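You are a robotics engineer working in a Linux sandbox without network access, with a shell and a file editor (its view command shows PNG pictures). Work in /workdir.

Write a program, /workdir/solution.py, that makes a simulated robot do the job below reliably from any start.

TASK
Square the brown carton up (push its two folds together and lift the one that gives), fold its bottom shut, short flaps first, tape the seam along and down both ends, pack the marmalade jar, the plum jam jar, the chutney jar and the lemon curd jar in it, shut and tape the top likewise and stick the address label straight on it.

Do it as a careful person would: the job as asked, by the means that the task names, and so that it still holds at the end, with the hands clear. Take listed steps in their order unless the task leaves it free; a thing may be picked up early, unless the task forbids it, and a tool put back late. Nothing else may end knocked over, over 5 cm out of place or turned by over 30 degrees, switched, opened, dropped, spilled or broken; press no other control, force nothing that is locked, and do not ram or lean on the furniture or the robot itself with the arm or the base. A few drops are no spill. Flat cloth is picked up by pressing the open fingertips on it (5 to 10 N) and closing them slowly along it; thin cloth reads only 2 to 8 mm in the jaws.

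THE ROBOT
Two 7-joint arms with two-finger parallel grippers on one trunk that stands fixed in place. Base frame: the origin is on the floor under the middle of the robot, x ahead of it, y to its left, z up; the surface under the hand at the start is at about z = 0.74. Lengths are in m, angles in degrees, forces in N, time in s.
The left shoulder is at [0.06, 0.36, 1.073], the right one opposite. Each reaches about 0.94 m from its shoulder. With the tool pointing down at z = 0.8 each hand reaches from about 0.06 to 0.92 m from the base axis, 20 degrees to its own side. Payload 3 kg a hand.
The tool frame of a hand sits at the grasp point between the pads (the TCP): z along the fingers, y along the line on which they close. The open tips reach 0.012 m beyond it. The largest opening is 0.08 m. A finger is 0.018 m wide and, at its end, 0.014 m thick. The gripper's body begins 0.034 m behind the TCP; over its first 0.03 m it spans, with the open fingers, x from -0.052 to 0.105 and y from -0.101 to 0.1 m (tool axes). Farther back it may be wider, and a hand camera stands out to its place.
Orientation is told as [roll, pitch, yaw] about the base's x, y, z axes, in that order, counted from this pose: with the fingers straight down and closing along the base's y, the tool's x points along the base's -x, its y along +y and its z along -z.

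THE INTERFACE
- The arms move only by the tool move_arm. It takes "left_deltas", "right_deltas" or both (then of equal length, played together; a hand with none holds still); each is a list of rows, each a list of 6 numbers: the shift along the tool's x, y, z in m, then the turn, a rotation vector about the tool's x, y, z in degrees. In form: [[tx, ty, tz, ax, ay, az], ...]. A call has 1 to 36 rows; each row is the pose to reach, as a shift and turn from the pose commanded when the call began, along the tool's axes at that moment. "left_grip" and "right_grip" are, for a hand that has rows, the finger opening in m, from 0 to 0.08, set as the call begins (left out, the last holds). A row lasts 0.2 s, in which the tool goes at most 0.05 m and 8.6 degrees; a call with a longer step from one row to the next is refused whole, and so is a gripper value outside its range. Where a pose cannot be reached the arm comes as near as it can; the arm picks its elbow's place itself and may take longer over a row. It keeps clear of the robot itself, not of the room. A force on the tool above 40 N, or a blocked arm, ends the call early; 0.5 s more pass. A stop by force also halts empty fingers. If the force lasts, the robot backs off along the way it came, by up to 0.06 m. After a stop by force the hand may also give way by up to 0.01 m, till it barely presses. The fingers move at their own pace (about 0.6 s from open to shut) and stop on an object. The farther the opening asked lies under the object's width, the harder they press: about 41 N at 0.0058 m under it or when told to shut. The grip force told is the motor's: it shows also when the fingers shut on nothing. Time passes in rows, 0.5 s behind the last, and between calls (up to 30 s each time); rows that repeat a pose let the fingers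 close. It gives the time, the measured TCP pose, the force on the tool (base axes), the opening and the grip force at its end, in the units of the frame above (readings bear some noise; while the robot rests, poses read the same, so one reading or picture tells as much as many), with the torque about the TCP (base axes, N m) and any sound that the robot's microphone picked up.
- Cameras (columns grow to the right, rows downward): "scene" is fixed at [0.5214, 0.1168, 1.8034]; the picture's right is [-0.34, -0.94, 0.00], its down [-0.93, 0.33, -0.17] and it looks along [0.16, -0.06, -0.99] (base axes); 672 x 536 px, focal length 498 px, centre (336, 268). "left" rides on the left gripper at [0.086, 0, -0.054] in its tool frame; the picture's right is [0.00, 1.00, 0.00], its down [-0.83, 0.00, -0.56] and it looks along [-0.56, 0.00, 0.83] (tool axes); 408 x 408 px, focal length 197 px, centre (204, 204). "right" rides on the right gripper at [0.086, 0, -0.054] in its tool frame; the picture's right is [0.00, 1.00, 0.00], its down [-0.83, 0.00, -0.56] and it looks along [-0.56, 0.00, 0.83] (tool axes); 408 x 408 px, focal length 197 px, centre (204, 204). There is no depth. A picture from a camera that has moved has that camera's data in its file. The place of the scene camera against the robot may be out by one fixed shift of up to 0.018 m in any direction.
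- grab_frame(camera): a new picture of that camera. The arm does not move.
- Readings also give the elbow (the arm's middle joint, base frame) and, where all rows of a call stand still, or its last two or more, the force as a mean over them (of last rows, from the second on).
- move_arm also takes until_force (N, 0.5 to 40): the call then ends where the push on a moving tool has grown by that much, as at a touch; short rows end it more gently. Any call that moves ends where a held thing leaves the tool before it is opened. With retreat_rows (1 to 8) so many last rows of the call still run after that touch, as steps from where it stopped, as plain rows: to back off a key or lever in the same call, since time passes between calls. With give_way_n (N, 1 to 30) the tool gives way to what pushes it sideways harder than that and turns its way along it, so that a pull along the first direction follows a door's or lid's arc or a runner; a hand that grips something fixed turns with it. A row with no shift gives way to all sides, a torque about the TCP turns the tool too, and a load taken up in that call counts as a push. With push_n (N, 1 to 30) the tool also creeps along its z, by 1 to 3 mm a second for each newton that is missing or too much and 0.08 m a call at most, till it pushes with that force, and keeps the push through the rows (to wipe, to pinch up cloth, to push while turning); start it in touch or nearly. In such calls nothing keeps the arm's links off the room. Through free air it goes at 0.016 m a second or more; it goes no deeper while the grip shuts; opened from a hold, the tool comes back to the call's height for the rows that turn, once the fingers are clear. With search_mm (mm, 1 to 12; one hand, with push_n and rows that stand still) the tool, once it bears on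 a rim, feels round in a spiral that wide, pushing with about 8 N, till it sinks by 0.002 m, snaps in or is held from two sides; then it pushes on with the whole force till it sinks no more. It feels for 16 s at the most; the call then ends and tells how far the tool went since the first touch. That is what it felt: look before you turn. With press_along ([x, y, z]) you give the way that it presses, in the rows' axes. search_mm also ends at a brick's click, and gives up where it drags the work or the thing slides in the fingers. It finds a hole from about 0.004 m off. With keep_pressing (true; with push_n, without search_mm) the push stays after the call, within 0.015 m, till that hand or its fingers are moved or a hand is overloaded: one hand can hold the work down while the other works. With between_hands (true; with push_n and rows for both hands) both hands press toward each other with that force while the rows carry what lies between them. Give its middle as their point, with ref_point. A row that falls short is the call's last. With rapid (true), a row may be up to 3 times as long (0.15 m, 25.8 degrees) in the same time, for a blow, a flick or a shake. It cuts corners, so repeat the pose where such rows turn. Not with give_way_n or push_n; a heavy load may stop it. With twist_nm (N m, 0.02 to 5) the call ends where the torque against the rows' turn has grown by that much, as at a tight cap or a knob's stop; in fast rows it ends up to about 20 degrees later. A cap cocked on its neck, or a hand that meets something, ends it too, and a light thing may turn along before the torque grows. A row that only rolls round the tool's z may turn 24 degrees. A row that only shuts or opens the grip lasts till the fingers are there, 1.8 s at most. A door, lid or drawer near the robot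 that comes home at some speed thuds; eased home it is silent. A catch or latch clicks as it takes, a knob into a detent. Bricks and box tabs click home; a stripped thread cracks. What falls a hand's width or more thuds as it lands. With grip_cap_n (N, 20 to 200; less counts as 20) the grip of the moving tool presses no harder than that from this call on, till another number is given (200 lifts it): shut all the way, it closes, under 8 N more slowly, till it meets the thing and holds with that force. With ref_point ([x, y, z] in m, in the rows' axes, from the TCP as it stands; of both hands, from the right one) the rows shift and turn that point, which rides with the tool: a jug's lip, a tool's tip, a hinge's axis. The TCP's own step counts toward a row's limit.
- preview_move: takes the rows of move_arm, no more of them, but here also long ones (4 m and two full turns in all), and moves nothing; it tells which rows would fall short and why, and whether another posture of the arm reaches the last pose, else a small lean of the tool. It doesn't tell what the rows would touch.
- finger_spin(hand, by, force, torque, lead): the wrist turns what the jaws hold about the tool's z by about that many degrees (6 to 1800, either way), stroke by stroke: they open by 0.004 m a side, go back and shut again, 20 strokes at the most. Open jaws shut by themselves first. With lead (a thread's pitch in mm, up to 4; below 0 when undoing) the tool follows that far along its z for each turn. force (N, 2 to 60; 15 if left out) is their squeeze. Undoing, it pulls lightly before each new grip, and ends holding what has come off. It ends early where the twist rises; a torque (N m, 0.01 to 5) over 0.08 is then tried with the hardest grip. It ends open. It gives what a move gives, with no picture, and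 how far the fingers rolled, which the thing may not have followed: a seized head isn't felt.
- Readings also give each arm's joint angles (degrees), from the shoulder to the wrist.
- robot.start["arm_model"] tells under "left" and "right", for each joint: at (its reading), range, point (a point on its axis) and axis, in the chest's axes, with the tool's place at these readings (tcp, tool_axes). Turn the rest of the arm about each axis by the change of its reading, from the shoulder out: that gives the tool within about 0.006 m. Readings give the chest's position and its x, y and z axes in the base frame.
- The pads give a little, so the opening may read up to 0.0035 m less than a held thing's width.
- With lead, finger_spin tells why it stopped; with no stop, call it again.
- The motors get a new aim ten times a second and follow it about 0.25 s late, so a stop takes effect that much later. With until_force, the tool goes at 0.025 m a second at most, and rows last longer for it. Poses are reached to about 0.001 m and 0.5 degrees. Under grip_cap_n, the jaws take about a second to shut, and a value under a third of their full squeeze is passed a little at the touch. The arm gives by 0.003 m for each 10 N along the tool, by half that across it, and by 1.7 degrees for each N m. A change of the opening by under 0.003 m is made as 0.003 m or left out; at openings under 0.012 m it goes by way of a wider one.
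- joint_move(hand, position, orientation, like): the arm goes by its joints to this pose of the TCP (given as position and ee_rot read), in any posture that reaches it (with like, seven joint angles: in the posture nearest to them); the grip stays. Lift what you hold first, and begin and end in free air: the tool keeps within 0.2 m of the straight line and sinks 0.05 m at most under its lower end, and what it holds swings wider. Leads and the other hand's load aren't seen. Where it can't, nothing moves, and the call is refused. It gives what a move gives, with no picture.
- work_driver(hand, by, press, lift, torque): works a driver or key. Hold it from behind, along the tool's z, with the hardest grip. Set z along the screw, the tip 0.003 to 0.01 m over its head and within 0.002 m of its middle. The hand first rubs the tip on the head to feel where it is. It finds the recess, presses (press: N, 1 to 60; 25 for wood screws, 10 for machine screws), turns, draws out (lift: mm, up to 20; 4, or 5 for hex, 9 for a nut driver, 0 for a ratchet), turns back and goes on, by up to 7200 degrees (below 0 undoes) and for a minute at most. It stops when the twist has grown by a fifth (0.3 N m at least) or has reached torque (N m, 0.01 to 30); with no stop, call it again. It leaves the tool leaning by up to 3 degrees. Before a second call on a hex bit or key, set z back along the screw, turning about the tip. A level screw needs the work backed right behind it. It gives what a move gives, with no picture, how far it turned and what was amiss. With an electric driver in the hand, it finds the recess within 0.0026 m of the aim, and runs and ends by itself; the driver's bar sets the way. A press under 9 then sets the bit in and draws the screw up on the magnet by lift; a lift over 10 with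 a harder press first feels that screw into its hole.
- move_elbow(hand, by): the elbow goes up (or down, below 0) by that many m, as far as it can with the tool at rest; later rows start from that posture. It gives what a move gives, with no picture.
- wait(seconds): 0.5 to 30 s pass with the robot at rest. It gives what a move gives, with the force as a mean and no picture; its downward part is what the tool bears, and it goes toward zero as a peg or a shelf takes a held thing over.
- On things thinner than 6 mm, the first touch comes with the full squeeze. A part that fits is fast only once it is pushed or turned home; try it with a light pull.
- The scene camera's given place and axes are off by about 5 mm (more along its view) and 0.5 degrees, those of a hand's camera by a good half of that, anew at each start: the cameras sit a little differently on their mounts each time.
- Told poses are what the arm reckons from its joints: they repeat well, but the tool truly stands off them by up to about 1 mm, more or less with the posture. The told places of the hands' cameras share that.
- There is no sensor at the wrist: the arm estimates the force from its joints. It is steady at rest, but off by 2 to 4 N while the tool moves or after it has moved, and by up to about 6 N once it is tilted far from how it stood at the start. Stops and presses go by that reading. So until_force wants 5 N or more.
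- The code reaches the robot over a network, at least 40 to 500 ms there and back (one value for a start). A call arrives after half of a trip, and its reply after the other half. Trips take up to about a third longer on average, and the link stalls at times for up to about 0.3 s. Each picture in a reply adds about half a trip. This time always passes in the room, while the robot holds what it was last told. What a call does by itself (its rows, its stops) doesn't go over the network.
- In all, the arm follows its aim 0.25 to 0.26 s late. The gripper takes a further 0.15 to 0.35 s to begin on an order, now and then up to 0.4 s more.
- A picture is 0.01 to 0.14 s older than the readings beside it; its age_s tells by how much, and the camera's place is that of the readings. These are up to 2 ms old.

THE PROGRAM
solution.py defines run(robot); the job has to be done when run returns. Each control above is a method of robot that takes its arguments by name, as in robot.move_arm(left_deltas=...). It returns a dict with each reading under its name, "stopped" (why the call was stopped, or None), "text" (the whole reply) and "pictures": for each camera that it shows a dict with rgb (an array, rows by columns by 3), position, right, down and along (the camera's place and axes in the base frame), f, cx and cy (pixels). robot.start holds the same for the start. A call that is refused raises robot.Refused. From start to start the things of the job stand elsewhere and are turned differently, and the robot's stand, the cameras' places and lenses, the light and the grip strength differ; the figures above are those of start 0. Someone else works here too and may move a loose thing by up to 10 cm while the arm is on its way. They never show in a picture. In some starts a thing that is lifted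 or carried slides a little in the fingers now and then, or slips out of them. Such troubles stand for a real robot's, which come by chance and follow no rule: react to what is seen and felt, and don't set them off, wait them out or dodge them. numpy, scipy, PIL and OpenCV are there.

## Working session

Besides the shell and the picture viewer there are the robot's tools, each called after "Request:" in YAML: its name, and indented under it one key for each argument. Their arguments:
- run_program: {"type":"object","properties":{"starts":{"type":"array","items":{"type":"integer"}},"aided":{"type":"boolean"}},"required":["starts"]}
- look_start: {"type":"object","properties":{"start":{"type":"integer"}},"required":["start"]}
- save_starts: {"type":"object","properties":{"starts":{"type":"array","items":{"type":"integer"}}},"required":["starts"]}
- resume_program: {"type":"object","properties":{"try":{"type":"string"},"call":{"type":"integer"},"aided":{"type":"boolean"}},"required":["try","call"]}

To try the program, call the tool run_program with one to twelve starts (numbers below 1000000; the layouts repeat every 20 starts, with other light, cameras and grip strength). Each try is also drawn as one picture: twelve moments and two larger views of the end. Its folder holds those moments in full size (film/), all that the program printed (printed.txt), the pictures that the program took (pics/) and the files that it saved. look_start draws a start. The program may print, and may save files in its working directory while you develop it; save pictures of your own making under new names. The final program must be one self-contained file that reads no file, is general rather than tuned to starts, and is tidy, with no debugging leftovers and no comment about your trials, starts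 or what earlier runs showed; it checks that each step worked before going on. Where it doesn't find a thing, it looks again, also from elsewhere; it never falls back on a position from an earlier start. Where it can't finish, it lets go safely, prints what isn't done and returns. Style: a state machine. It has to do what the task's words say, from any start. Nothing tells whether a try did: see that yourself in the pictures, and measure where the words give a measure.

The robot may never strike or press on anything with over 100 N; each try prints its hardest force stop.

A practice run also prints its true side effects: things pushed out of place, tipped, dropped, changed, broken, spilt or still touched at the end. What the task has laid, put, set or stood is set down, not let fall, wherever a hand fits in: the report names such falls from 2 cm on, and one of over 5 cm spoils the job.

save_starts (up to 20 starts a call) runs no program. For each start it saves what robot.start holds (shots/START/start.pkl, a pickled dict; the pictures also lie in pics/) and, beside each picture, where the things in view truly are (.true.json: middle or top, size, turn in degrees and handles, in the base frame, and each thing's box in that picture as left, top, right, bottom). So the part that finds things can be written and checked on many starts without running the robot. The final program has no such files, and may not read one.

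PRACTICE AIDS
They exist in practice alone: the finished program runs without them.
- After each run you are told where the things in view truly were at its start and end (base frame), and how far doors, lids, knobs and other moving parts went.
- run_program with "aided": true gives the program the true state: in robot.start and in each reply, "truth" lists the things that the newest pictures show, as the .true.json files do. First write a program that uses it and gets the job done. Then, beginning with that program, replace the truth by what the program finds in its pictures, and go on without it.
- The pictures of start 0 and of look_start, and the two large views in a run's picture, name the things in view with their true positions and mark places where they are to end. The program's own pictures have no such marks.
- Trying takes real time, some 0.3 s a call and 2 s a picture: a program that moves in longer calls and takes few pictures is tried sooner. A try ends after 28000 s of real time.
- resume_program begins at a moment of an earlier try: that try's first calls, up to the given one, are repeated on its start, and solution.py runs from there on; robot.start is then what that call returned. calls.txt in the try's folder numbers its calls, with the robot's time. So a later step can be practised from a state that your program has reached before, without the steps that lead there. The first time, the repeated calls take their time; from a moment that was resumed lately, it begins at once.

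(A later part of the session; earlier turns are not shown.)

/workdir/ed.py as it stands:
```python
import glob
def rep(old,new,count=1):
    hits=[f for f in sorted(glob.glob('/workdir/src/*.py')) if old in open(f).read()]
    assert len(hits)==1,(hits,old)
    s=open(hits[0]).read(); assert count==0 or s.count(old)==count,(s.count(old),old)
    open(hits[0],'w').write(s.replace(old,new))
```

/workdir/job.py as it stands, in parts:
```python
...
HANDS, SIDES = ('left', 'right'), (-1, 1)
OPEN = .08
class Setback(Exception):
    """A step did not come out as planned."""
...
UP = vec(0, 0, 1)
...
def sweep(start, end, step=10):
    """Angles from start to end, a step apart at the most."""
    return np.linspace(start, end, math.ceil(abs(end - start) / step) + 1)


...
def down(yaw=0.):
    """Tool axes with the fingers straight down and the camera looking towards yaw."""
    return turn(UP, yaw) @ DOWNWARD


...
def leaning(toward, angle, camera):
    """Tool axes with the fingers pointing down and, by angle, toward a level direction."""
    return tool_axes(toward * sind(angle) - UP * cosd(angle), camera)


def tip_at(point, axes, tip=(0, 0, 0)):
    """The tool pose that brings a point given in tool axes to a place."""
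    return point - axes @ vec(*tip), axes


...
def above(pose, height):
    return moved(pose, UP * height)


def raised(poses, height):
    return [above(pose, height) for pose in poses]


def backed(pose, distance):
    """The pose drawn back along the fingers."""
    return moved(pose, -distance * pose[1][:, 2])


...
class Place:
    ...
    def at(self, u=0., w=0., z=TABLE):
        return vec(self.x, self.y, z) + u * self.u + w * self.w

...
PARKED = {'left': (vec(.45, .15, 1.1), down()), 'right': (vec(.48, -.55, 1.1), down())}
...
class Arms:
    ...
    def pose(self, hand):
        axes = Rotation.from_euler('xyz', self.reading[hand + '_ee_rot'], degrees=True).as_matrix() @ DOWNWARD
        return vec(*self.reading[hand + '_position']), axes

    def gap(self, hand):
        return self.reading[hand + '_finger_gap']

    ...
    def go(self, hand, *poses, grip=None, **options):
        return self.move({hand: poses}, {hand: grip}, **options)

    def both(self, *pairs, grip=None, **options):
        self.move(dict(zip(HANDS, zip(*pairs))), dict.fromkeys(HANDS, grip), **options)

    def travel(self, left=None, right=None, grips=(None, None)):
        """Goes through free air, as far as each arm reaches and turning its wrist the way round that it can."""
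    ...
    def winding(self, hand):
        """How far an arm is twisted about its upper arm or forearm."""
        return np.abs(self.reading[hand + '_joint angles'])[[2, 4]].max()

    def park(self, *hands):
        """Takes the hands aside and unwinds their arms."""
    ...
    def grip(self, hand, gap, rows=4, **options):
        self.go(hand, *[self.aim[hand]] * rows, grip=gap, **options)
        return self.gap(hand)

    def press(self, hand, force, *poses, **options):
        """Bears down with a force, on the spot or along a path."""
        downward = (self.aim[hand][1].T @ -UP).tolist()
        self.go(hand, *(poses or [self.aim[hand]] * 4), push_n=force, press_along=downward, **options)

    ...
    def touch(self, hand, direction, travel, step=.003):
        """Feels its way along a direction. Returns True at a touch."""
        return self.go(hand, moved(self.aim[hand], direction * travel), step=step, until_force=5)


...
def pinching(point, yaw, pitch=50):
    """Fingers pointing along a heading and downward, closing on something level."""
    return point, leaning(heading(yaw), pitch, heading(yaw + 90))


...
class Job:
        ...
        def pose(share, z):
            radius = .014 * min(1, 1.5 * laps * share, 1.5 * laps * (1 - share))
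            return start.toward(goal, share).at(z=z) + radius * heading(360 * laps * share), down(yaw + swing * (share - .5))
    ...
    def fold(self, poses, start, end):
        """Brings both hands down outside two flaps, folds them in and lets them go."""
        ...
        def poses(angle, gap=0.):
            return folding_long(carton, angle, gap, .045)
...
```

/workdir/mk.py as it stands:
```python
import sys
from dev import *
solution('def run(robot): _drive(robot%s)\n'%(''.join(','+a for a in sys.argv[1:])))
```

View /workdir/runs/064_start12/film.png

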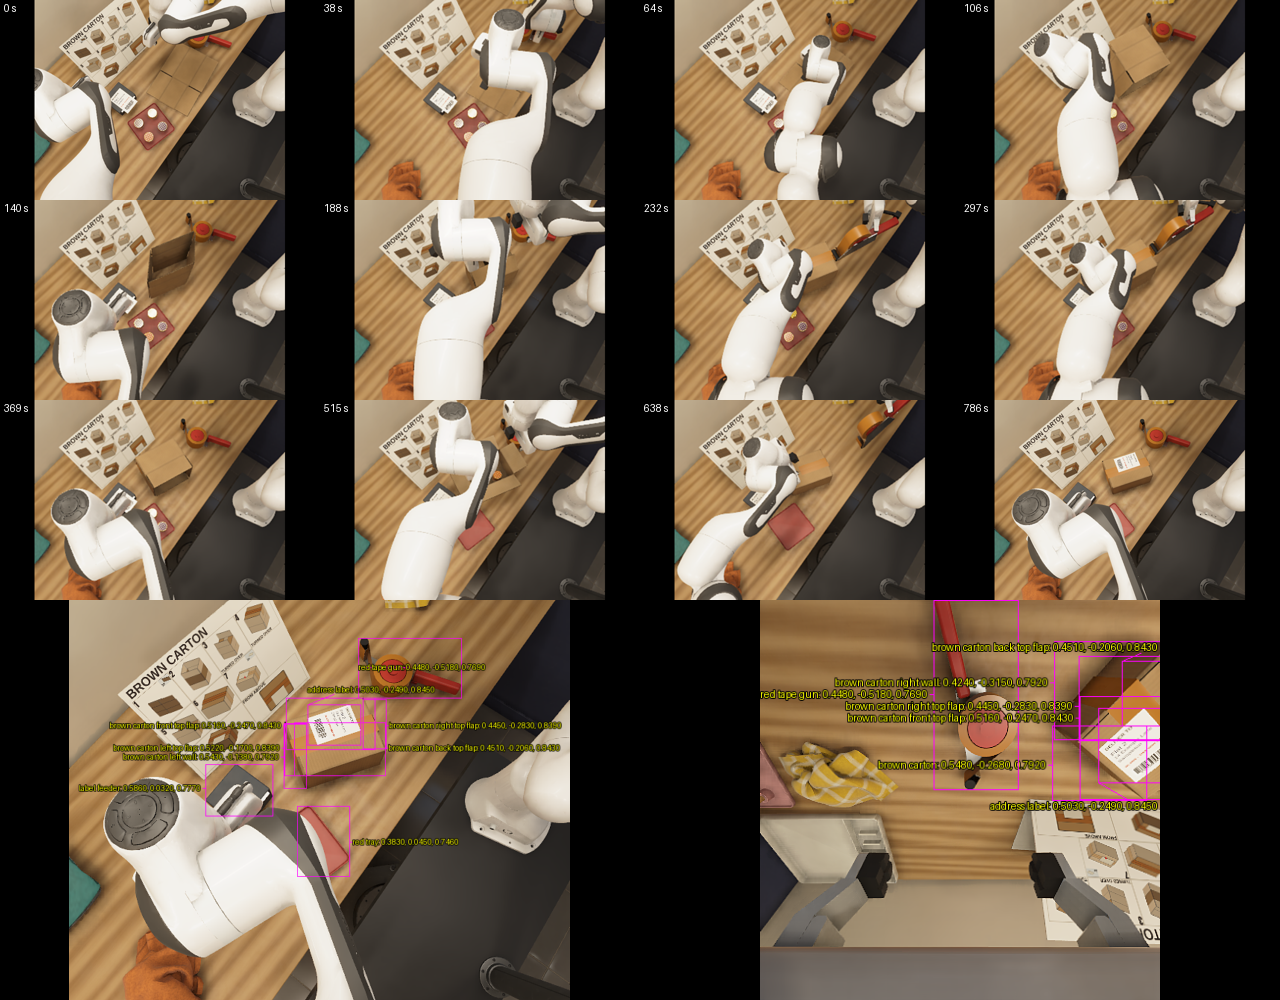

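```bash
cd /workdir && cat t5.py; python3 t5.py > /tmp/t5_old.txt; python3 - <<'E'
from ed import rep
rep('''    """A step did not come out as planned."""
''','''    """A step did not come out as planned."""


class OutOfReach(Setback):
    """An arm fell short of its pose."""
''')
rep("raise Setback(f'the {hand} hand cannot reach","raise OutOfReach(f'the {hand} hand cannot reach")
rep("""        self.travel(**{hand: PARKED[hand] for hand in hands})
        for hand in hands:
            if self.winding(hand) > 45:
""","""        with suppress(OutOfReach):
            self.travel(**{hand: PARKED[hand] for hand in hands})
        for hand in hands:
            if self.winding(hand) > 25 or self.aim[hand][0] @ PARKED[hand][0] < 0:
""".replace(" or self.aim[hand][0] @ PARKED[hand][0] < 0"," or np.linalg.norm(self.aim[hand][0] - PARKED[hand][0]) > .01"))
rep("""            if hand not in self.loads and not (hand == 'left' and self.has_label):
                arms.grip(hand, min(OPEN, arms.gap(hand) + .012), rows=2)
                arms.go(hand, backed(arms.aim[hand], .03), step=.01)
            arms.go(hand, above(arms.aim[hand], max(.02, 1.06 - arms.aim[hand][0][2])), step=.03)
""","""            with suppress(OutOfReach):
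                if hand not in self.loads and not (hand == 'left' and self.has_label):
                    arms.grip(hand, min(OPEN, arms.gap(hand) + .012), rows=2)
                    arms.go(hand, backed(arms.aim[hand], .03), step=.01)
            with suppress(OutOfReach):
                arms.go(hand, above(arms.aim[hand], max(.02, 1.06 - arms.aim[hand][0][2])), step=.03)
""")
rep("""        arms.go(hand, pose(0, top + .003), step=.006)
        arms.press(hand, 12)
""","""        arms.go(hand, pose(0, top + .005), step=.006)
        arms.touch(hand, -UP, .015, step=.002)
        arms.press(hand, 12)
""")
rep("""        arms.travel((self.room.label.at(-.08, z=1.03), down(self.room.label.yaw)), PARKED['right'])
""","""        arms.park(*HANDS)
""")
rep("""        arms.go('left', above(backed(pinch, .08), .14), step=.02)
""","""        arms.go('left', above(backed(pinch, .06), .08), pinching(label.at(-.1, z=1.03), label.yaw, 20), step=.02)
""")
rep("""            if bare:
                return self.at_site""","""            if bare:
                self.carton = replace(carton, tape=tuple(side for side in SIDES if side not in bare))
                return self.at_site""")
rep("""HAND_HULL = np.array([(0, y, .012) for y in (-.02, .02)]
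                     + [(x, y, z) for x in (-.02, .02) for y in np.linspace(-.1, .1, 9) for z in (-.036, -.11)]""",
"""HAND_HULL = np.array([(0, y, .012) for y in (-.054, -.02, .02, .054)]
                     + [(x, y, z) for x in (-.02, .02) for y in np.linspace(-.1, .1, 9) for z in (-.036, -.11)]""")
E
python3 t5.py > /tmp/t5_new.txt; diff /tmp/t5_old.txt /tmp/t5_new.txt | cut -c1-220
```

```text
from dev import *
import time
for n in map(int,sys.argv[1:]) if sys.argv[1:] else range(20):
    room,flat=pickle.load(open('/workdir/v/room%d.pkl'%n,'rb')); t0=time.time()
    s='%2d now %.2f %.2f %4.0f %5.1f'%(n,flat.x,flat.y,flat.yaw,room.strain(Carton(flat),at_flat_site)[0])
    for c,w in((Carton(flat),at_flat_site),(Carton(flat,skew=60),at_lying_site),(Carton(flat,True,skew=90),at_bench),(Carton(flat,True,skew=90),at_tumble_site),(Carton(flat,False,True,90),at_lying_site),(Carton(flat,True,True,90),at_bench),(Carton(flat,True,True,90),at_label_site)):
        p=room.site(c,w); s+=' |%.2f %.2f %4.0f %4.1f'%(p.x,p.y,p.yaw,room.strain(replace(c,place=p),w)[0])
    print(s,'%.0fs'%(time.time()-t0),flush=True)
3,20c3,20
<  2 now 0.50 -0.21 -103  25.5 |0.50 -0.24 -100  0.1 |0.50 -0.24 -113  0.1 |0.47 -0.22 -119  0.0 |0.49 -0.24 -104  0.1 |0.50 -0.19 -113  0.2 |0.46 -0.25 -119  0.3 |0.47 -0.22 -114  0.0 13s
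<  3 now 0.53 -0.27  -95   4.3 |0.50 -0.22 -100  0.0 |0.51 -0.22 -113  0.0 |0.47 -0.22 -119  0.0 |0.48 -0.22 -104  0.0 |0.51 -0.24 -113  0.1 |0.48 -0.22 -119  0.1 |0.47 -0.22 -114  0.0 12s
<  4 now 0.52 -0.30 -104   1.9 |0.50 -0.29 -100  1.0 |0.52 -0.27 -117  0.9 |0.46 -0.23 -119  0.1 |0.48 -0.24 -104  0.1 |0.54 -0.22 -113  0.7 |0.46 -0.23 -115  0.4 |0.47 -0.24 -114  0.1 13s
<  5 now 0.51 -0.26  -77  30.5 |0.52 -0.22 -100  0.3 |0.51 -0.22 -113  0.0 |0.47 -0.22 -119  0.0 |0.48 -0.24 -104  0.1 |0.51 -0.24 -113  0.1 |0.48 -0.22 -119  0.1 |0.47 -0.22 -114  0.0 13s
<  6 now 0.41 -0.22  -90  15.8 |0.50 -0.22 -100  0.3 |0.48 -0.22 -113  0.6 |0.47 -0.22 -119  0.0 |0.48 -0.22 -104  0.0 |0.48 -0.23 -109  0.9 |0.47 -0.24 -119  0.1 |0.47 -0.22 -114  0.0 13s
<  7 now 0.54 -0.29  -73  16.9 |0.49 -0.25 -100  0.2 |0.51 -0.26 -113  0.3 |0.47 -0.22 -119  0.0 |0.49 -0.25 -104  0.2 |0.50 -0.21 -113  0.1 |0.45 -0.27 -119  1.2 |0.47 -0.22 -114  0.0 14s
<  8 now 0.43 -0.23  -99   3.2 |0.50 -0.22 -100  0.0 |0.51 -0.22 -113  0.0 |0.47 -0.22 -119  0.0 |0.48 -0.22 -104  0.0 |0.51 -0.22 -113  0.0 |0.48 -0.22 -119  0.1 |0.47 -0.22 -114  0.0 13s
<  9 now 0.43 -0.22  -98  18.3 |0.50 -0.27 -100  0.8 |0.51 -0.26 -113  0.3 |0.47 -0.22 -119  0.0 |0.46 -0.22 -104  0.3 |0.50 -0.27 -113  0.6 |0.46 -0.25 -119  0.3 |0.47 -0.22 -114  0.0 12s
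< 10 now 0.44 -0.24 -109  29.0 |0.50 -0.23 -100  0.3 |0.51 -0.22 -113  0.0 |0.47 -0.22 -119  0.0 |0.48 -0.23 -104  0.0 |0.51 -0.23 -113  0.0 |0.44 -0.25 -115  1.1 |0.47 -0.22 -114  0.0 12s
< 11 now 0.45 -0.28    2 214.6 |0.53 -0.26 -100  1.2 |0.51 -0.25 -113  0.2 |0.47 -0.22 -119  0.0 |0.48 -0.22 -104  0.0 |0.50 -0.24 -113  0.1 |0.46 -0.25 -119  0.4 |0.47 -0.22 -114  0.0 12s
< 12 now 0.41 -0.27  -84  36.5 |0.46 -0.26 -100 26.5 |0.50 -0.28 -113  0.8 |0.47 -0.22 -119  0.0 |0.48 -0.22 -104  0.0 |0.50 -0.23 -113  0.1 |0.48 -0.22 -119  1.8 |0.47 -0.23 -114  0.0 12s
< 13 now 0.50 -0.11 -106   3.1 |0.47 -0.12 -100  2.6 |0.50 -0.14 -113  1.4 |0.47 -0.20 -119  0.1 |0.48 -0.20 -104  0.1 |0.51 -0.17 -113  0.5 |0.47 -0.20 -115  0.4 |0.47 -0.20 -114  0.1 13s
< 14 now 0.51 -0.20  -74  14.3 |0.50 -0.21 -100  0.0 |0.51 -0.22 -113  0.0 |0.47 -0.22 -119  0.0 |0.48 -0.22 -104  0.0 |0.51 -0.22 -113  0.0 |0.48 -0.22 -119  0.1 |0.47 -0.22 -114  0.0 13s
< 15 now 0.41 -0.22  -90   6.6 |0.49 -0.22 -100  0.4 |0.48 -0.22 -113  0.6 |0.47 -0.22 -119  0.0 |0.48 -0.22 -104  0.0 |0.48 -0.23 -109  0.9 |0.47 -0.24 -119  0.1 |0.47 -0.22 -114  0.0 13s
< 16 now 0.47 -0.28  -76  76.3 |0.50 -0.33 -100  2.8 |0.51 -0.32 -113  2.0 |0.46 -0.24 -119  0.1 |0.47 -0.25 -104  0.2 |0.54 -0.23 -109  0.9 |0.47 -0.24 -119  1.8 |0.47 -0.24 -114  0.1 14s
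< 17 now 0.38 -0.32 -100  13.2 |0.48 -0.32 -100  2.3 |0.49 -0.30 -113  1.6 |0.46 -0.26 -115  0.7 |0.47 -0.25 -104  0.3 |0.48 -0.26 -113  0.9 |0.47 -0.25 -115  2.2 |0.48 -0.25 -114  0.2 11s
< 18 now 0.40 -0.26  -98  31.4 |0.49 -0.22 -100  0.4 |0.50 -0.22 -113  0.1 |0.47 -0.22 -119  0.0 |0.48 -0.22 -104  0.0 |0.49 -0.22 -113  0.3 |0.47 -0.24 -119  0.1 |0.47 -0.22 -114  0.0 10s
< 19 now 0.55 -0.17  -58  39.8 |0.50 -0.22 -100  0.0 |0.51 -0.22 -113  0.0 |0.47 -0.22 -119  0.0 |0.48 -0.22 -104  0.0 |0.50 -0.22 -113  0.1 |0.48 -0.22 -119  0.1 |0.47 -0.22 -114  0.0 10s
---
>  2 now 0.50 -0.21 -103  25.5 |0.50 -0.24 -100  0.1 |0.50 -0.24 -113  0.1 |0.47 -0.22 -119  0.0 |0.49 -0.24 -104  0.1 |0.50 -0.19 -113  0.2 |0.44 -0.29 -115  1.9 |0.47 -0.22 -114  0.0 12s
>  3 now 0.53 -0.27  -95   4.3 |0.50 -0.22 -100  0.0 |0.51 -0.22 -113  0.0 |0.47 -0.22 -119  0.0 |0.48 -0.22 -104  0.0 |0.51 -0.24 -113  0.1 |0.48 -0.22 -119  0.1 |0.47 -0.22 -114  0.0 13s
>  4 now 0.52 -0.30 -104   1.9 |0.50 -0.29 -100  1.0 |0.52 -0.27 -117  0.9 |0.46 -0.23 -119  0.1 |0.48 -0.24 -104  0.1 |0.54 -0.22 -113  0.7 |0.45 -0.23 -115  0.6 |0.47 -0.24 -114  0.1 13s
>  5 now 0.51 -0.26  -77  30.5 |0.52 -0.22 -100  0.3 |0.51 -0.22 -113  0.0 |0.47 -0.22 -119  0.0 |0.48 -0.24 -104  0.1 |0.51 -0.24 -113  0.1 |0.47 -0.24 -119  0.1 |0.47 -0.22 -114  0.0 12s
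>  6 now 0.41 -0.22  -90  15.8 |0.50 -0.22 -100  0.3 |0.48 -0.22 -113  0.6 |0.47 -0.22 -119  0.0 |0.48 -0.22 -104  0.0 |0.48 -0.23 -109  0.9 |0.47 -0.24 -119  0.1 |0.47 -0.22 -114  0.0 14s
>  7 now 0.54 -0.29  -73  16.9 |0.49 -0.25 -100  0.2 |0.51 -0.26 -113  0.3 |0.47 -0.22 -119  0.0 |0.49 -0.25 -104  0.2 |0.50 -0.21 -113  0.1 |0.42 -0.26 -111  3.2 |0.47 -0.22 -114  0.0 14s
>  8 now 0.43 -0.23  -99   3.2 |0.50 -0.22 -100  0.0 |0.51 -0.22 -113  0.0 |0.47 -0.22 -119  0.0 |0.48 -0.22 -104  0.0 |0.51 -0.22 -113  0.0 |0.48 -0.22 -119  0.1 |0.47 -0.22 -114  0.0 15s
>  9 now 0.43 -0.22  -98  18.3 |0.50 -0.27 -100  0.8 |0.51 -0.26 -113  0.3 |0.47 -0.22 -119  0.0 |0.46 -0.22 -104  0.3 |0.50 -0.27 -113  0.6 |0.50 -0.21 -119  0.6 |0.47 -0.22 -114  0.0 14s
> 10 now 0.44 -0.24 -109  29.0 |0.50 -0.23 -100  0.3 |0.51 -0.22 -113  0.0 |0.47 -0.22 -119  0.0 |0.48 -0.23 -104  0.0 |0.51 -0.23 -113  0.0 |0.44 -0.26 -115  1.7 |0.47 -0.22 -114  0.0 14s
> 11 now 0.45 -0.28    2 214.6 |0.53 -0.26 -100  1.2 |0.51 -0.25 -113  0.2 |0.47 -0.22 -119  0.0 |0.48 -0.22 -104  0.0 |0.50 -0.24 -113  0.1 |0.44 -0.29 -115  1.9 |0.47 -0.22 -114  0.0 14s
> 12 now 0.41 -0.27  -84  50.7 |0.49 -0.25  -92 26.7 |0.50 -0.28 -113  0.8 |0.47 -0.22 -119  0.0 |0.48 -0.22 -104  0.0 |0.50 -0.23 -113  0.1 |0.49 -0.22 -123  4.2 |0.47 -0.23 -114  0.0 14s
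> 13 now 0.50 -0.11 -106   3.1 |0.47 -0.12 -100  2.6 |0.50 -0.14 -113  1.4 |0.47 -0.20 -119  0.1 |0.48 -0.20 -104  0.1 |0.51 -0.17 -113  0.5 |0.47 -0.20 -115  0.4 |0.47 -0.20 -114  0.1 14s
> 14 now 0.51 -0.20  -74  14.3 |0.50 -0.21 -100  0.0 |0.51 -0.22 -113  0.0 |0.47 -0.22 -119  0.0 |0.48 -0.22 -104  0.0 |0.51 -0.22 -113  0.0 |0.48 -0.22 -119  0.1 |0.47 -0.22 -114  0.0 14s
> 15 now 0.41 -0.22  -90   6.6 |0.49 -0.22 -100  0.4 |0.48 -0.22 -113  0.6 |0.47 -0.22 -119  0.0 |0.48 -0.22 -104  0.0 |0.48 -0.23 -109  0.9 |0.47 -0.24 -119  0.1 |0.47 -0.22 -114  0.0 14s
> 16 now 0.47 -0.28  -76  76.3 |0.50 -0.33 -100  2.8 |0.51 -0.32 -113  2.0 |0.46 -0.24 -119  0.1 |0.47 -0.25 -104  0.2 |0.54 -0.23 -109  0.9 |0.49 -0.23 -119  3.3 |0.47 -0.24 -114  0.1 16s
> 17 now 0.38 -0.32 -100  13.2 |0.48 -0.32 -100  2.3 |0.49 -0.30 -113  1.6 |0.46 -0.26 -115  0.7 |0.47 -0.25 -104  0.3 |0.48 -0.26 -113  0.9 |0.49 -0.24 -119  4.7 |0.48 -0.25 -114  0.2 13s
> 18 now 0.40 -0.26  -98  31.4 |0.49 -0.22 -100  0.4 |0.50 -0.22 -113  0.1 |0.47 -0.22 -119  0.0 |0.48 -0.22 -104  0.0 |0.49 -0.22 -113  0.3 |0.46 -0.25 -119  0.3 |0.47 -0.22 -114  0.0 12s
> 19 now 0.55 -0.17  -58  39.8 |0.50 -0.22 -100  0.0 |0.51 -0.22 -113  0.0 |0.47 -0.22 -119  0.0 |0.48 -0.22 -104  0.0 |0.50 -0.22 -113  0.1 |0.47 -0.24 -119  0.1 |0.47 -0.22 -114  0.0 12s
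```

```bash
cd /workdir && python3 - <<'E'
from ed import rep
rep("for y in (-.054, -.02, .02, .054)]","for y in (-.02, .02)]")
rep('''def folding_short(carton, angle, gap=0.):
    """The inner finger of each open hand behind a short flap."""
''','''def short_opening(angle):
    """The hands are shut under a short flap that hangs outward, where room is scarce, and open after that."""
    return OPEN if angle > -25 else 0


def folding_short(carton, angle, gap=0.):
    """The inner finger of each hand behind a short flap."""
''')
rep("""        poses.append(tip_at(point + outward * gap, leaning(-outward, lean, -carton.place.w), (0, side * .047, .005)))
""","""        finger = (0, side * (.007 + short_opening(angle) / 2), .005)
        poses.append(tip_at(point + outward * gap, leaning(-outward, lean, -carton.place.w), finger))
""")
rep("""    def fold(self, poses, start, end):""","""    def fold(self, poses, start, end, opening=lambda angle: 0):""")
rep("""        self.arms.travel(*raised(outside, .12), (OPEN, OPEN) if poses is folding_short else (0, 0))
        self.arms.both(outside)
        self.arms.both(*(poses(self.carton, angle) for angle in sweep(start, end)), step=.015)
""","""        self.arms.travel(*raised(outside, .12), [opening(start)] * 2)
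        self.arms.both(outside)
        for grip, angles in groupby(sweep(start, end), opening):
            self.arms.both(*(poses(self.carton, angle) for angle in angles), grip=grip, step=.015)
""")
rep("return self.fold(folding_short, min(self.carton.flaps[2:]), end)","return self.fold(folding_short, min(self.carton.flaps[2:]), end, short_opening)")
rep("from functools import cached_property\n","from functools import cached_property\nfrom itertools import groupby\n")
E
python3 t5.py 2 7 11 12 16 17 | cut -d'|' -f1,7
cat > an.py <<'E'
"""anomalies in the traces of some runs"""
import sys,glob,re,math
for d in sorted(sum([glob.glob('/workdir/runs/%s*'%a) for a in sys.argv[1:]],[]),key=lambda d:(d.split('/')[-1][:3],int(d.split('start')[1]))):
    try: L=open(d+'/trace.txt').read().split('\n')
    except: continue
    out=[]; st=''; call=0; locs=[]; qs=[]; gaps=[]
    for i,l in enumerate(L):
        m=re.match(r'== (\w+) call (\d+)',l)
        if m: st,call=m[1],int(m[2]); locs=[]
        if 'SETBACK' in l or 'REFUSED' in l or 'Error' in l: out.append('%s@%d %s'%(st,call,re.sub(r' \(the readings.*|; the commanded.*','',l.strip())[8:110]))
        if 'thud' in l or 'crack' in l: out.append('%s@%d %s'%(st,call,re.search('heard.{0,25}',l)[0]))
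        m=re.match(r'  \. locate \((\S+) (\S+) (\S+)\) q(\S+)',l)
        if m and st in('take_gun','tidy_gun','make_room','pack','take_label'):
            locs.append(l.split('locate')[1].strip())
            if len(locs)==2: out.append('%s@%d relook %s'%(st,call,locs))
        m=re.match(r'  \. recognise \((\S+) (\S+) (\S+)\).* q(\S+)',l)
        if m:
            qs.append(float(m[4])); t=L[i+1]
            y=re.search(r"'yaw': (\S+?),",t); c=re.search(r"_c': \[(\S+), (\S+), (\S+)\]",t)
            if y and c and 'standing' in l and float(m[4])>.08:
                e=math.hypot(float(c[1])-float(m[1]),float(c[2])-float(m[2])); a=(float(y[1])-float(m[3])+90)%180-90
                if e>.006 or abs(a)>2.5: out.append('%s@%d fit off %.3f %.1f'%(st,call,e,a))
        if 'taped' in l and 'False' in l: out.append('%s@%d %s'%(st,call,l.strip()))
    print(d.split('/')[-1],'minq %.2f'%min(qs or [0]),*out,sep='\n   ' if out else ' ')
E
python3 an.py 064; python3 mk.py setbacks=5
```

```text
 2 now 0.50 -0.21 -103  25.5 |0.47 -0.23 -119  0.1 
 7 now 0.54 -0.29  -73  16.9 |0.47 -0.23 -119  0.1 
11 now 0.45 -0.28    2 214.6 |0.47 -0.23 -119  0.1 
12 now 0.41 -0.27  -84  36.5 |0.47 -0.23 -119  0.1 
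16 now 0.47 -0.28  -76  76.3 |0.47 -0.24 -119  0.1 
17 now 0.38 -0.32 -100  13.2 |0.47 -0.25 -119  0.6 
064_start0 minq 0.12
064_start1 minq 0.11
064_start2
   minq 0.12
   fold_short@218 stopped in row 3 (left hand): the force on the tool passed its limit at 45 N
064_start5
   minq 0.13
   shove@7 stopped in row 3 (right hand): the force on the tool passed its limit at 40 N
064_start6
   minq 0.12
   take_label@314 the left hand cannot reach [0.49 0.12 0.83]
064_start11
   minq 0.08
   lay_tape@105 stopped in row 5 (right hand): the held thing left the tool
   tidy_gun@127 relook ['(0.4134 -0.5132 -2.4) q0.04 0.2s', '(0.3426 -0.5006 100.8) q0.33 8.7s']
   take_gun@281 relook ['(0.4316 -0.5330 -12.6) q0.60 0.2s', '(0.4308 -0.5326 -12.8) q0.58 0.2s']
   stick_label@353 the left hand cannot reach [ 0.51 -0.22  1.02]
   recover@356 the left hand cannot reach [ 0.49 -0.13  1.06]
   recover@360 the left hand cannot reach [ 0.49 -0.13  1.06]
   recover@364 the left hand cannot reach [ 0.49 -0.13  1.07]
064_start12 minq 0.11
```

Request:
run_program:
  starts: [4,7,8,9,10,13,14,15,16,17,18,19]
  aided: true

```text
start 4: the program ran to its end; ended at 881 s after 361 calls; force stops 0; side effects: none; picture: runs/065_start4/film.png
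truly, at the start (base frame, m): brown carton middle [0.537, -0.229, 0.742], turned -104.0 degrees; marmalade jar middle [0.449, 0.09, 0.771], turned -124.0 degrees; brown carton inside top [0.494, -0.218, 0.818], turned -104.0 degrees; plum jam jar middle [0.418, 0.014, 0.771], turned -115.0 degrees; chutney jar middle [0.525, 0.059, 0.771], turned -106.0 degrees; lemon curd jar middle [0.493, -0.017, 0.771], turned -97.0 degrees; address label middle [0.653, 0.034, 0.815], turned -96.0 degrees; brown carton back wall middle [0.501, -0.374, 0.751], turned to 178.0 degrees (shut 90.0, open 0.0); brown carton back top flap middle [0.587, -0.396, 0.751], turned to 0.0 degrees (shut 90.0, open 0.0); brown carton left wall middle [0.544, -0.2, 0.748], turned to 2.0 degrees (shut 90.0, open 0.0); label feeder middle [0.679, 0.031, 0.777], turned -96.0 degrees; brown carton front top flap middle [0.623, -0.25, 0.742], turned to 0.0 degrees (shut 90.0, open 0.0); brown carton left top flap middle [0.626, -0.22, 0.748], turned to 0.0 degrees (shut 90.0, open 0.0); brown carton back bottom flap middle [0.415, -0.353, 0.751], turned to 0.0 degrees (shut 90.0, open 0.0); brown carton front bottom flap middle [0.451, -0.208, 0.742], turned to 0.0 degrees (shut 90.0, open 0.0); brown carton left bottom flap middle [0.462, -0.179, 0.748], turned to 0.0 degrees (shut 90.0, open 0.0)
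truly, at the end (base frame, m): brown carton middle [0.539, -0.27, 0.792], turned -116.0 degrees; address label middle [0.494, -0.248, 0.845], turned 154.0 degrees; red tape gun middle [0.567, -0.636, 0.769], turned -7.0 degrees; brown carton right top flap middle [0.439, -0.299, 0.839], turned to 90.0 degrees (shut 90.0, open 0.0); red tray middle [0.471, 0.037, 0.746], turned -112.0 degrees; brown carton right wall middle [0.422, -0.334, 0.792], turned to 88.9 degrees (shut 90.0, open 0.0); brown carton front top flap middle [0.504, -0.253, 0.843], turned to 90.3 degrees (shut 90.0, open 0.0); label feeder middle [0.68, 0.033, 0.777], turned -97.0 degrees; brown carton back top flap middle [0.434, -0.222, 0.843], turned to 90.3 degrees (shut 90.0, open 0.0); brown carton left top flap middle [0.5, -0.176, 0.839], turned to 90.0 degrees (shut 90.0, open 0.0); brown carton left wall middle [0.516, -0.141, 0.792], turned to 88.9 degrees (shut 90.0, open 0.0); orange t-shirt middle [0.559, 0.414, 0.772], its own corners (two of the hem, then the upper outer ends) [[0.471, 0.406, 0.742], [0.544, 0.419, 0.741], [0.604, 0.316, 0.741], [0.5, 0.49, 0.741]], the middle of its top edge [0.646, 0.391, 0.742], 21% lying open
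truly, parts that move: brown carton back wall turns from 90 (shut) to 0 (open) degrees: 178 at the start, 77.1 to 178 on the way, 91.1 at the end; brown carton back top flap turns from 90 (shut) to 0 (open) degrees: 0 at the start, -135.5 to 90.3 on the way, 90.3 at the end; brown carton left wall turns from 90 (shut) to 0 (open) degrees: 2 at the start, 2 to 102.9 on the way, 88.9 at the end; brown carton front top flap turns from 90 (shut) to 0 (open) degrees: 0 at the start, -136.1 to 90.3 on the way, 90.3 at the end; brown carton left top flap turns from 90 (shut) to 0 (open) degrees: 0 at the start, -138.3 to 118.7 on the way, 90 at the end; brown carton back bottom flap turns from 90 (shut) to 0 (open) degrees: 0 at the start, -11.5 to 90.3 on the way, 90 at the end; brown carton front bottom flap turns from 90 (shut) to 0 (open) degrees: 0 at the start, -1.4 to 90.4 on the way, 90 at the end; brown carton left bottom flap turns from 90 (shut) to 0 (open) degrees: 0 at the start, 0 to 155 on the way, 89.7 at the end
The carton is packed, taped and labelled.
survey square stand fold_short fold_long hold_down take_gun lay_tape turn_round shove hold_down lay_tape return_gun shove tumble stand spread_long spread_short pack pack pack pack fold_short shut_top take_gun lay_tape turn_round shove hold_down lay_tape return_gun take_label stick_label

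start 7: the program ran to its end; ended at 866 s after 384 calls; force stops 1, the hardest at 49 N; side effects: none; picture: runs/065_start7/film.png
truly, at the start (base frame, m): marmalade jar middle [0.457, 0.124, 0.771], turned 157.0 degrees; brown carton inside top [0.476, -0.231, 0.818], turned -73.0 degrees; plum jam jar middle [0.376, 0.139, 0.771], turned 166.0 degrees; chutney jar middle [0.442, 0.044, 0.771], turned 175.0 degrees; lemon curd jar middle [0.361, 0.059, 0.771], turned -176.0 degrees; address label middle [0.598, 0.05, 0.815], turned -78.0 degrees; label feeder middle [0.623, 0.055, 0.777], turned -78.0 degrees; brown carton left wall middle [0.51, -0.189, 0.748], turned to 2.0 degrees (shut 90.0, open 0.0); brown carton left bottom flap middle [0.429, -0.214, 0.748], turned to 0.0 degrees (shut 90.0, open 0.0); red tray middle [0.409, 0.092, 0.746], turned 169.0 degrees; brown carton front bottom flap middle [0.434, -0.244, 0.742], turned to 0.0 degrees (shut 90.0, open 0.0); orange t-shirt middle [0.508, 0.464, 0.772], its own corners (two of the hem, then the upper outer ends) [[0.421, 0.457, 0.742], [0.494, 0.469, 0.741], [0.554, 0.366, 0.741], [0.45, 0.54, 0.741]], the middle of its top edge [0.596, 0.441, 0.742], 21% lying open; brown carton left top flap middle [0.591, -0.164, 0.748], turned to 0.0 degrees (shut 90.0, open 0.0); brown carton front top flap middle [0.604, -0.192, 0.742], turned to 0.0 degrees (shut 90.0, open 0.0); brown carton back wall middle [0.563, -0.361, 0.751], turned to 178.0 degrees (shut 90.0, open 0.0); brown carton back bottom flap middle [0.478, -0.387, 0.751], turned to 0.0 degrees (shut 90.0, open 0.0)
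truly, at the end (base frame, m): brown carton middle [0.544, -0.253, 0.792], turned -118.0 degrees; address label middle [0.502, -0.229, 0.845], turned 153.0 degrees; red tape gun middle [0.479, -0.613, 0.769], turned 14.0 degrees; red tray middle [0.409, 0.091, 0.746], turned 169.0 degrees; brown carton right top flap middle [0.443, -0.278, 0.839], turned to 90.0 degrees (shut 90.0, open 0.0); label feeder middle [0.623, 0.055, 0.777], turned -78.0 degrees; brown carton right wall middle [0.425, -0.312, 0.792], turned to 89.0 degrees (shut 90.0, open 0.0); brown carton left top flap middle [0.508, -0.158, 0.839], turned to 90.0 degrees (shut 90.0, open 0.0); brown carton front top flap middle [0.51, -0.235, 0.843], turned to 90.3 degrees (shut 90.0, open 0.0); brown carton left wall middle [0.526, -0.124, 0.792], turned to 89.0 degrees (shut 90.0, open 0.0); brown carton back top flap middle [0.441, -0.201, 0.843], turned to 90.3 degrees (shut 90.0, open 0.0)
truly, parts that move: brown carton left wall turns from 90 (shut) to 0 (open) degrees: 2 at the start, 2 to 102.3 on the way, 89 at the end; brown carton left bottom flap turns from 90 (shut) to 0 (open) degrees: 0 at the start, 0 to 156.2 on the way, 89.7 at the end; brown carton front bottom flap turns from 90 (shut) to 0 (open) degrees: 0 at the start, -0.7 to 90.3 on the way, 90 at the end; brown carton left top flap turns from 90 (shut) to 0 (open) degrees: 0 at the start, -137.9 to 118.7 on the way, 90 at the end; brown carton front top flap turns from 90 (shut) to 0 (open) degrees: 0 at the start, -134.6 to 90.3 on the way, 90.3 at the end; brown carton back wall turns from 90 (shut) to 0 (open) degrees: 178 at the start, 77.7 to 178 on the way, 91 at the end; brown carton back bottom flap turns from 90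 (shut) to 0 (open) degrees: 0 at the start, -14.7 to 90.5 on the way, 90 at the end; brown carton back top flap turns from 90 (shut) to 0 (open) degrees: 0 at the start, -134.1 to 90.3 on the way, 90.3 at the end
take_gun: stopped in row 5 (right hand): the held thing left the tool; the commanded pose is now the measured one
recover: stopped in row 9 (right hand): the force on the tool passed its limit at 49 N (the readings are from after the stop); the commanded pose is now the measured one
The carton is packed, taped and labelled.
survey shove square stand fold_short fold_long hold_down take_gun recover recover hold_down take_gun lay_tape turn_round hold_down lay_tape return_gun tumble stand spread_long spread_short pack pack pack pack fold_short fold_short shut_top take_gun lay_tape turn_round hold_down lay_tape return_gun take_label stick_label

start 8: the program ran to its end; ended at 704 s after 329 calls; force stops 0; side effects: none; picture: runs/065_start8/film.png
truly, at the start (base frame, m): marmalade jar middle [0.409, 0.058, 0.771], turned 35.0 degrees; brown carton inside top [0.397, -0.151, 0.818], turned -99.0 degrees; plum jam jar middle [0.465, 0.118, 0.771], turned 44.0 degrees; chutney jar middle [0.349, 0.114, 0.771], turned 53.0 degrees; lemon curd jar middle [0.405, 0.174, 0.771], turned 62.0 degrees; address label middle [0.606, 0.144, 0.815], turned -81.0 degrees; brown carton back top flap middle [0.505, -0.32, 0.751], turned to 0.0 degrees (shut 90.0, open 0.0); label feeder middle [0.632, 0.149, 0.777], turned -81.0 degrees; brown carton front top flap middle [0.529, -0.172, 0.742], turned to 0.0 degrees (shut 90.0, open 0.0); brown carton right top flap middle [0.496, -0.349, 0.744], turned to -0.0 degrees (shut 90.0, open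 0.0); brown carton left top flap middle [0.53, -0.142, 0.748], turned to 0.0 degrees (shut 90.0, open 0.0); carton leaflet middle [0.816, -0.249, 0.873], turned -94.0 degrees; brown carton back wall middle [0.417, -0.306, 0.751], turned to 178.0 degrees (shut 90.0, open 0.0); brown carton right wall middle [0.413, -0.336, 0.744], turned to 2.0 degrees (shut 90.0, open 0.0); brown carton left wall middle [0.446, -0.128, 0.748], turned to 2.0 degrees (shut 90.0, open 0.0); orange t-shirt middle [0.508, 0.514, 0.772], its own corners (two of the hem, then the upper outer ends) [[0.421, 0.507, 0.742], [0.494, 0.519, 0.741], [0.554, 0.416, 0.741], [0.45, 0.59, 0.741]], the middle of its top edge [0.596, 0.491, 0.742], 21% lying open
truly, at the end (base frame, m): brown carton middle [0.54, -0.256, 0.792], turned -121.0 degrees; address label middle [0.499, -0.231, 0.845], turned 149.0 degrees; red tape gun middle [0.497, -0.526, 0.769], turned -11.0 degrees; red tray middle [0.407, 0.116, 0.746], turned 47.0 degrees; label feeder middle [0.632, 0.148, 0.777], turned -81.0 degrees; brown carton right top flap middle [0.437, -0.275, 0.839], turned to 90.0 degrees (shut 90.0, open 0.0); brown carton right wall middle [0.418, -0.308, 0.792], turned to 88.9 degrees (shut 90.0, open 0.0); brown carton front top flap middle [0.507, -0.236, 0.843], turned to 90.3 degrees (shut 90.0, open 0.0); brown carton left top flap middle [0.51, -0.158, 0.839], turned to 90.0 degrees (shut 90.0, open 0.0); brown carton left wall middle [0.529, -0.125, 0.792], turned to 88.9 degrees (shut 90.0, open 0.0); brown carton back top flap middle [0.44, -0.198, 0.843], turned to 90.3 degrees (shut 90.0, open 0.0); yellow tea towel middle [0.638, -0.787, 0.768], its own corners [[0.635, -0.829, 0.741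], [0.606, -0.908, 0.741], [0.688, -0.792, 0.741], [0.684, -0.652, 0.741]], 19% lying open
truly, parts that move: brown carton back top flap turns from 90 (shut) to 0 (open) degrees: 0 at the start, -134.8 to 90.3 on the way, 90.3 at the end; brown carton front top flap turns from 90 (shut) to 0 (open) degrees: 0 at the start, -135.1 to 90.3 on the way, 90.3 at the end; brown carton right top flap turns from 90 (shut) to 0 (open) degrees: -0 at the start, -135.9 to 117.9 on the way, 90 at the end; brown carton left top flap turns from 90 (shut) to 0 (open) degrees: 0 at the start, -137.8 to 118.7 on the way, 90 at the end; brown carton back wall turns from 90 (shut) to 0 (open) degrees: 178 at the start, 77.3 to 178 on the way, 91.1 at the end; brown carton right wall turns from 90 (shut) to 0 (open) degrees: 2 at the start, 2 to 102.7 on the way, 88.9 at the end; brown carton left wall turns from 90 (shut) to 0 (open) degrees: 2 at the start, 2 to 102.7 on the way, 88.9 at the end; brown carton back bottom flap turns from 90 (shut) to 0 (open) degrees: 0 at the start, -13.6 to 90.3 on the way, 90 at the end
The carton is packed, taped and labelled.
survey square stand fold_short fold_long hold_down take_gun lay_tape turn_round hold_down lay_tape return_gun tumble stand spread_long spread_short pack pack pack pack fold_short shut_top take_gun lay_tape turn_round hold_down lay_tape return_gun take_label stick_label

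start 9: the program ran to its end; ended at 819 s after 354 calls; force stops 0; side effects: none; picture: runs/065_start9/film.png
truly, at the start (base frame, m): brown carton middle [0.44, -0.142, 0.742], turned -98.0 degrees; marmalade jar middle [0.332, 0.148, 0.771], turned -110.0 degrees; brown carton inside top [0.396, -0.136, 0.818], turned -98.0 degrees; plum jam jar middle [0.32, 0.067, 0.771], turned -101.0 degrees; chutney jar middle [0.413, 0.137, 0.771], turned -92.0 degrees; lemon curd jar middle [0.401, 0.055, 0.771], turned -83.0 degrees; address label middle [0.528, 0.059, 0.815], turned -86.0 degrees; brown carton left top flap middle [0.528, -0.124, 0.748], turned to 0.0 degrees (shut 90.0, open 0.0); brown carton front top flap middle [0.528, -0.155, 0.742], turned to 0.0 degrees (shut 90.0, open 0.0); carton leaflet middle [0.795, -0.147, 0.873], turned -87.0 degrees; label feeder middle [0.554, 0.06, 0.777], turned -86.0 degrees; brown carton back top flap middle [0.507, -0.303, 0.751], turned to 0.0 degrees (shut 90.0, open 0.0); brown carton left wall middle [0.444, -0.113, 0.748], turned to 2.0 degrees (shut 90.0, open 0.0); brown carton back wall middle [0.419, -0.291, 0.751], turned to 178.0 degrees (shut 90.0, open 0.0); brown carton left bottom flap middle [0.36, -0.101, 0.748], turned to 0.0 degrees (shut 90.0, open 0.0); brown carton front bottom flap middle [0.352, -0.13, 0.742], turned to 0.0 degrees (shut 90.0, open 0.0)
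truly, at the end (base frame, m): brown carton middle [0.545, -0.253, 0.792], turned -120.0 degrees; address label middle [0.504, -0.232, 0.845], turned 150.0 degrees; red tape gun middle [0.445, -0.574, 0.769], turned 9.0 degrees; label feeder middle [0.554, 0.06, 0.777], turned -86.0 degrees; red tray middle [0.366, 0.101, 0.746], turned -98.0 degrees; brown carton right top flap middle [0.443, -0.275, 0.839], turned to 90.0 degrees (shut 90.0, open 0.0); brown carton right wall middle [0.425, -0.309, 0.792], turned to 88.9 degrees (shut 90.0, open 0.0); brown carton left top flap middle [0.512, -0.157, 0.839], turned to 90.0 degrees (shut 90.0, open 0.0); brown carton front top flap middle [0.512, -0.234, 0.843], turned to 90.3 degrees (shut 90.0, open 0.0); brown carton left wall middle [0.531, -0.123, 0.792], turned to 88.9 degrees (shut 90.0, open 0.0); yellow tea towel middle [0.588, -0.787, 0.768], its own corners [[0.585, -0.83, 0.741], [0.556, -0.908, 0.741], [0.638, -0.792, 0.741], [0.634, -0.652, 0.741]], 19% lying open; brown carton back top flap middle [0.443, -0.198, 0.843], turned to 90.3 degrees (shut 90.0, open 0.0)
truly, parts that move: brown carton left top flap turns from 90 (shut) to 0 (open) degrees: 0 at the start, -137.6 to 118.7 on the way, 90 at the end; brown carton front top flap turns from 90 (shut) to 0 (open) degrees: 0 at the start, -136.2 to 90.3 on the way, 90.3 at the end; brown carton back top flap turns from 90 (shut) to 0 (open) degrees: 0 at the start, -134.6 to 90.3 on the way, 90.3 at the end; brown carton left wall turns from 90 (shut) to 0 (open) degrees: 2 at the start, 2 to 103 on the way, 88.9 at the end; brown carton back wall turns from 90 (shut) to 0 (open) degrees: 178 at the start, 77 to 178 on the way, 91.1 at the end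; brown carton left bottom flap turns from 90 (shut) to 0 (open) degrees: 0 at the start, 0 to 159.7 on the way, 89.7 at the end; brown carton front bottom flap turns from 90 (shut) to 0 (open) degrees: 0 at the start, -0.9 to 90.3 on the way, 90 at the end; brown carton back bottom flap turns from 90 (shut) to 0 (open) degrees: 0 at the start, -14.1 to 90.3 on the way, 90 at the end
The carton is packed, taped and labelled.
survey shove square stand fold_short fold_long hold_down take_gun lay_tape turn_round hold_down lay_tape return_gun shove tumble stand spread_long spread_short pack pack pack pack fold_short shut_top take_gun lay_tape turn_round hold_down lay_tape return_gun take_label stick_label

start 10: the program ran to its end; ended at 640 s after 286 calls; force stops 0; side effects: parcel chutney was dropped, not set down; chutney jar was let fall 6 cm into its place; picture: runs/065_start10/film.png
truly, at the start (base frame, m): marmalade jar middle [0.33, 0.054, 0.771], turned -16.0 degrees; brown carton inside top [0.425, -0.153, 0.818], turned -109.0 degrees; plum jam jar middle [0.412, 0.049, 0.771], turned -7.0 degrees; chutney jar middle [0.335, 0.136, 0.771], turned 2.0 degrees; lemon curd jar middle [0.417, 0.13, 0.771], turned 11.0 degrees; address label middle [0.534, 0.095, 0.815], turned -87.0 degrees; label feeder middle [0.56, 0.096, 0.777], turned -87.0 degrees; brown carton back top flap middle [0.502, -0.338, 0.751], turned to 0.0 degrees (shut 90.0, open 0.0); carton leaflet middle [0.767, -0.27, 0.873], turned -104.0 degrees; brown carton back wall middle [0.418, -0.309, 0.751], turned to 178.0 degrees (shut 90.0, open 0.0); brown carton front top flap middle [0.551, -0.196, 0.742], turned to 0.0 degrees (shut 90.0, open 0.0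); brown carton left top flap middle [0.557, -0.167, 0.748], turned to 0.0 degrees (shut 90.0, open 0.0); brown carton left wall middle [0.477, -0.139, 0.748], turned to 2.0 degrees (shut 90.0, open 0.0); brown carton back bottom flap middle [0.334, -0.28, 0.751], turned to 0.0 degrees (shut 90.0, open 0.0); red tape gun middle [0.442, -0.535, 0.769], turned 17.0 degrees; brown carton front bottom flap middle [0.383, -0.138, 0.742], turned to 0.0 degrees (shut 90.0, open 0.0)
truly, at the end (base frame, m): brown carton middle [0.377, -0.196, 0.792], turned 64.0 degrees; marmalade jar middle [0.399, -0.249, 0.774], turned -15.0 degrees; brown carton inside top [0.446, -0.23, 0.748], turned 64.0 degrees; plum jam jar middle [0.459, -0.278, 0.774], turned -7.0 degrees; chutney jar middle [0.383, 0.16, 0.771], turned 104.0 degrees; lemon curd jar middle [0.419, 0.129, 0.771], turned 11.0 degrees; address label middle [0.534, 0.095, 0.815], turned -87.0 degrees; brown carton left top flap middle [0.385, -0.356, 0.851], turned to -71.6 degrees (shut 90.0, open 0.0); red tape gun middle [0.445, -0.532, 0.769], turned 17.0 degrees; red tray middle [0.374, 0.092, 0.746], turned -4.0 degrees; brown carton right top flap middle [0.509, -0.098, 0.852], turned to -70.7 degrees (shut 90.0, open 0.0); brown carton front top flap middle [0.345, -0.18, 0.856], turned to -70.0 degrees (shut 90.0, open 0.0); brown carton back top flap middle [0.549, -0.274, 0.857], turned to -67.9 degrees (shut 90.0, open 0.0); brown carton left wall middle [0.4, -0.323, 0.792], turned to 87.4 degrees (shut 90.0, open 0.0); label feeder middle [0.56, 0.096, 0.777], turned -87.0 degrees; brown carton right wall middle [0.495, -0.131, 0.792], turned to 87.4 degrees (shut 90.0, open 0.0)
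truly, parts that move: brown carton back top flap turns from 90 (shut) to 0 (open) degrees: 0 at the start, -132.5 to 6.4 on the way, -67.9 at the end; brown carton back wall turns from 90 (shut) to 0 (open) degrees: 178 at the start, 76.4 to 178 on the way, 92.6 at the end; brown carton front top flap turns from 90 (shut) to 0 (open) degrees: 0 at the start, -136.3 to 3.9 on the way, -70 at the end; brown carton left top flap turns from 90 (shut) to 0 (open) degrees: 0 at the start, -139.1 to 0 on the way, -71.6 at the end; brown carton left wall turns from 90 (shut) to 0 (open) degrees: 2 at the start, 2 to 103.6 on the way, 87.4 at the end; brown carton back bottom flap turns from 90 (shut) to 0 (open) degrees: 0 at the start, -14.4 to 90.3 on the way, 90.2 at the end; brown carton front bottom flap turns from 90 (shut) to 0 (open) degrees: 0 at the start, -1.4 to 90.3 on the way, 90.2 at the end; brown carton left bottom flap turns from 90 (shut) to 0 (open) degrees: 0 at the start, 0 to 163.8 on the way, 89.9 at the end
pack: stopped in row 5 (left hand): the held thing left the tool; the commanded pose is now the measured one
pack: the chutney jar is not to be found
pack: the chutney jar is not to be found
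pack: the left hand cannot reach [0.22 0.32 0.91]
pack: the chutney jar is not to be found
pack: the chutney jar is not to be found
halted at recover call 286
survey shove square stand fold_short fold_long hold_down take_gun lay_tape turn_round hold_down lay_tape return_gun shove tumble stand spread_long spread_short pack pack pack recover pack recover pack recover pack recover pack recover pack recover

start 13: the program ran to its end; ended at 234 s after 87 calls; force stops 0; side effects: none; picture: runs/065_start13/film.png
truly, at the start (base frame, m): brown carton middle [0.518, -0.041, 0.742], turned -106.0 degrees; marmalade jar middle [0.431, 0.357, 0.771], turned -113.0 degrees; brown carton inside top [0.475, -0.028, 0.818], turned -106.0 degrees; plum jam jar middle [0.415, 0.277, 0.771], turned -104.0 degrees; chutney jar middle [0.512, 0.341, 0.771], turned -95.0 degrees; lemon curd jar middle [0.495, 0.26, 0.771], turned -86.0 degrees; address label middle [0.651, 0.201, 0.815], turned -80.0 degrees; red tray middle [0.463, 0.309, 0.746], turned -101.0 degrees; brown carton left bottom flap middle [0.445, 0.012, 0.748], turned to 0.0 degrees (shut 90.0, open 0.0); brown carton front bottom flap middle [0.433, -0.015, 0.742], turned to 0.0 degrees (shut 90.0, open 0.0); brown carton back bottom flap middle [0.39, -0.159, 0.751], turned to 0.0 degrees (shut 90.0, open 0.0); orange t-shirt middle [0.559, 0.614, 0.772], its own corners (two of the hem, then the upper outer ends) [[0.471, 0.606, 0.742], [0.544, 0.619, 0.741], [0.604, 0.516, 0.741], [0.5, 0.69, 0.741]], the middle of its top edge [0.646, 0.591, 0.742], 21% lying open; brown carton left wall middle [0.526, -0.012, 0.748], turned to 2.0 degrees (shut 90.0, open 0.0); brown carton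 back wall middle [0.475, -0.184, 0.751], turned to 178.0 degrees (shut 90.0, open 0.0); brown carton left top flap middle [0.608, -0.036, 0.748], turned to 0.0 degrees (shut 90.0, open 0.0); brown carton front top flap middle [0.603, -0.066, 0.742], turned to 0.0 degrees (shut 90.0, open 0.0)
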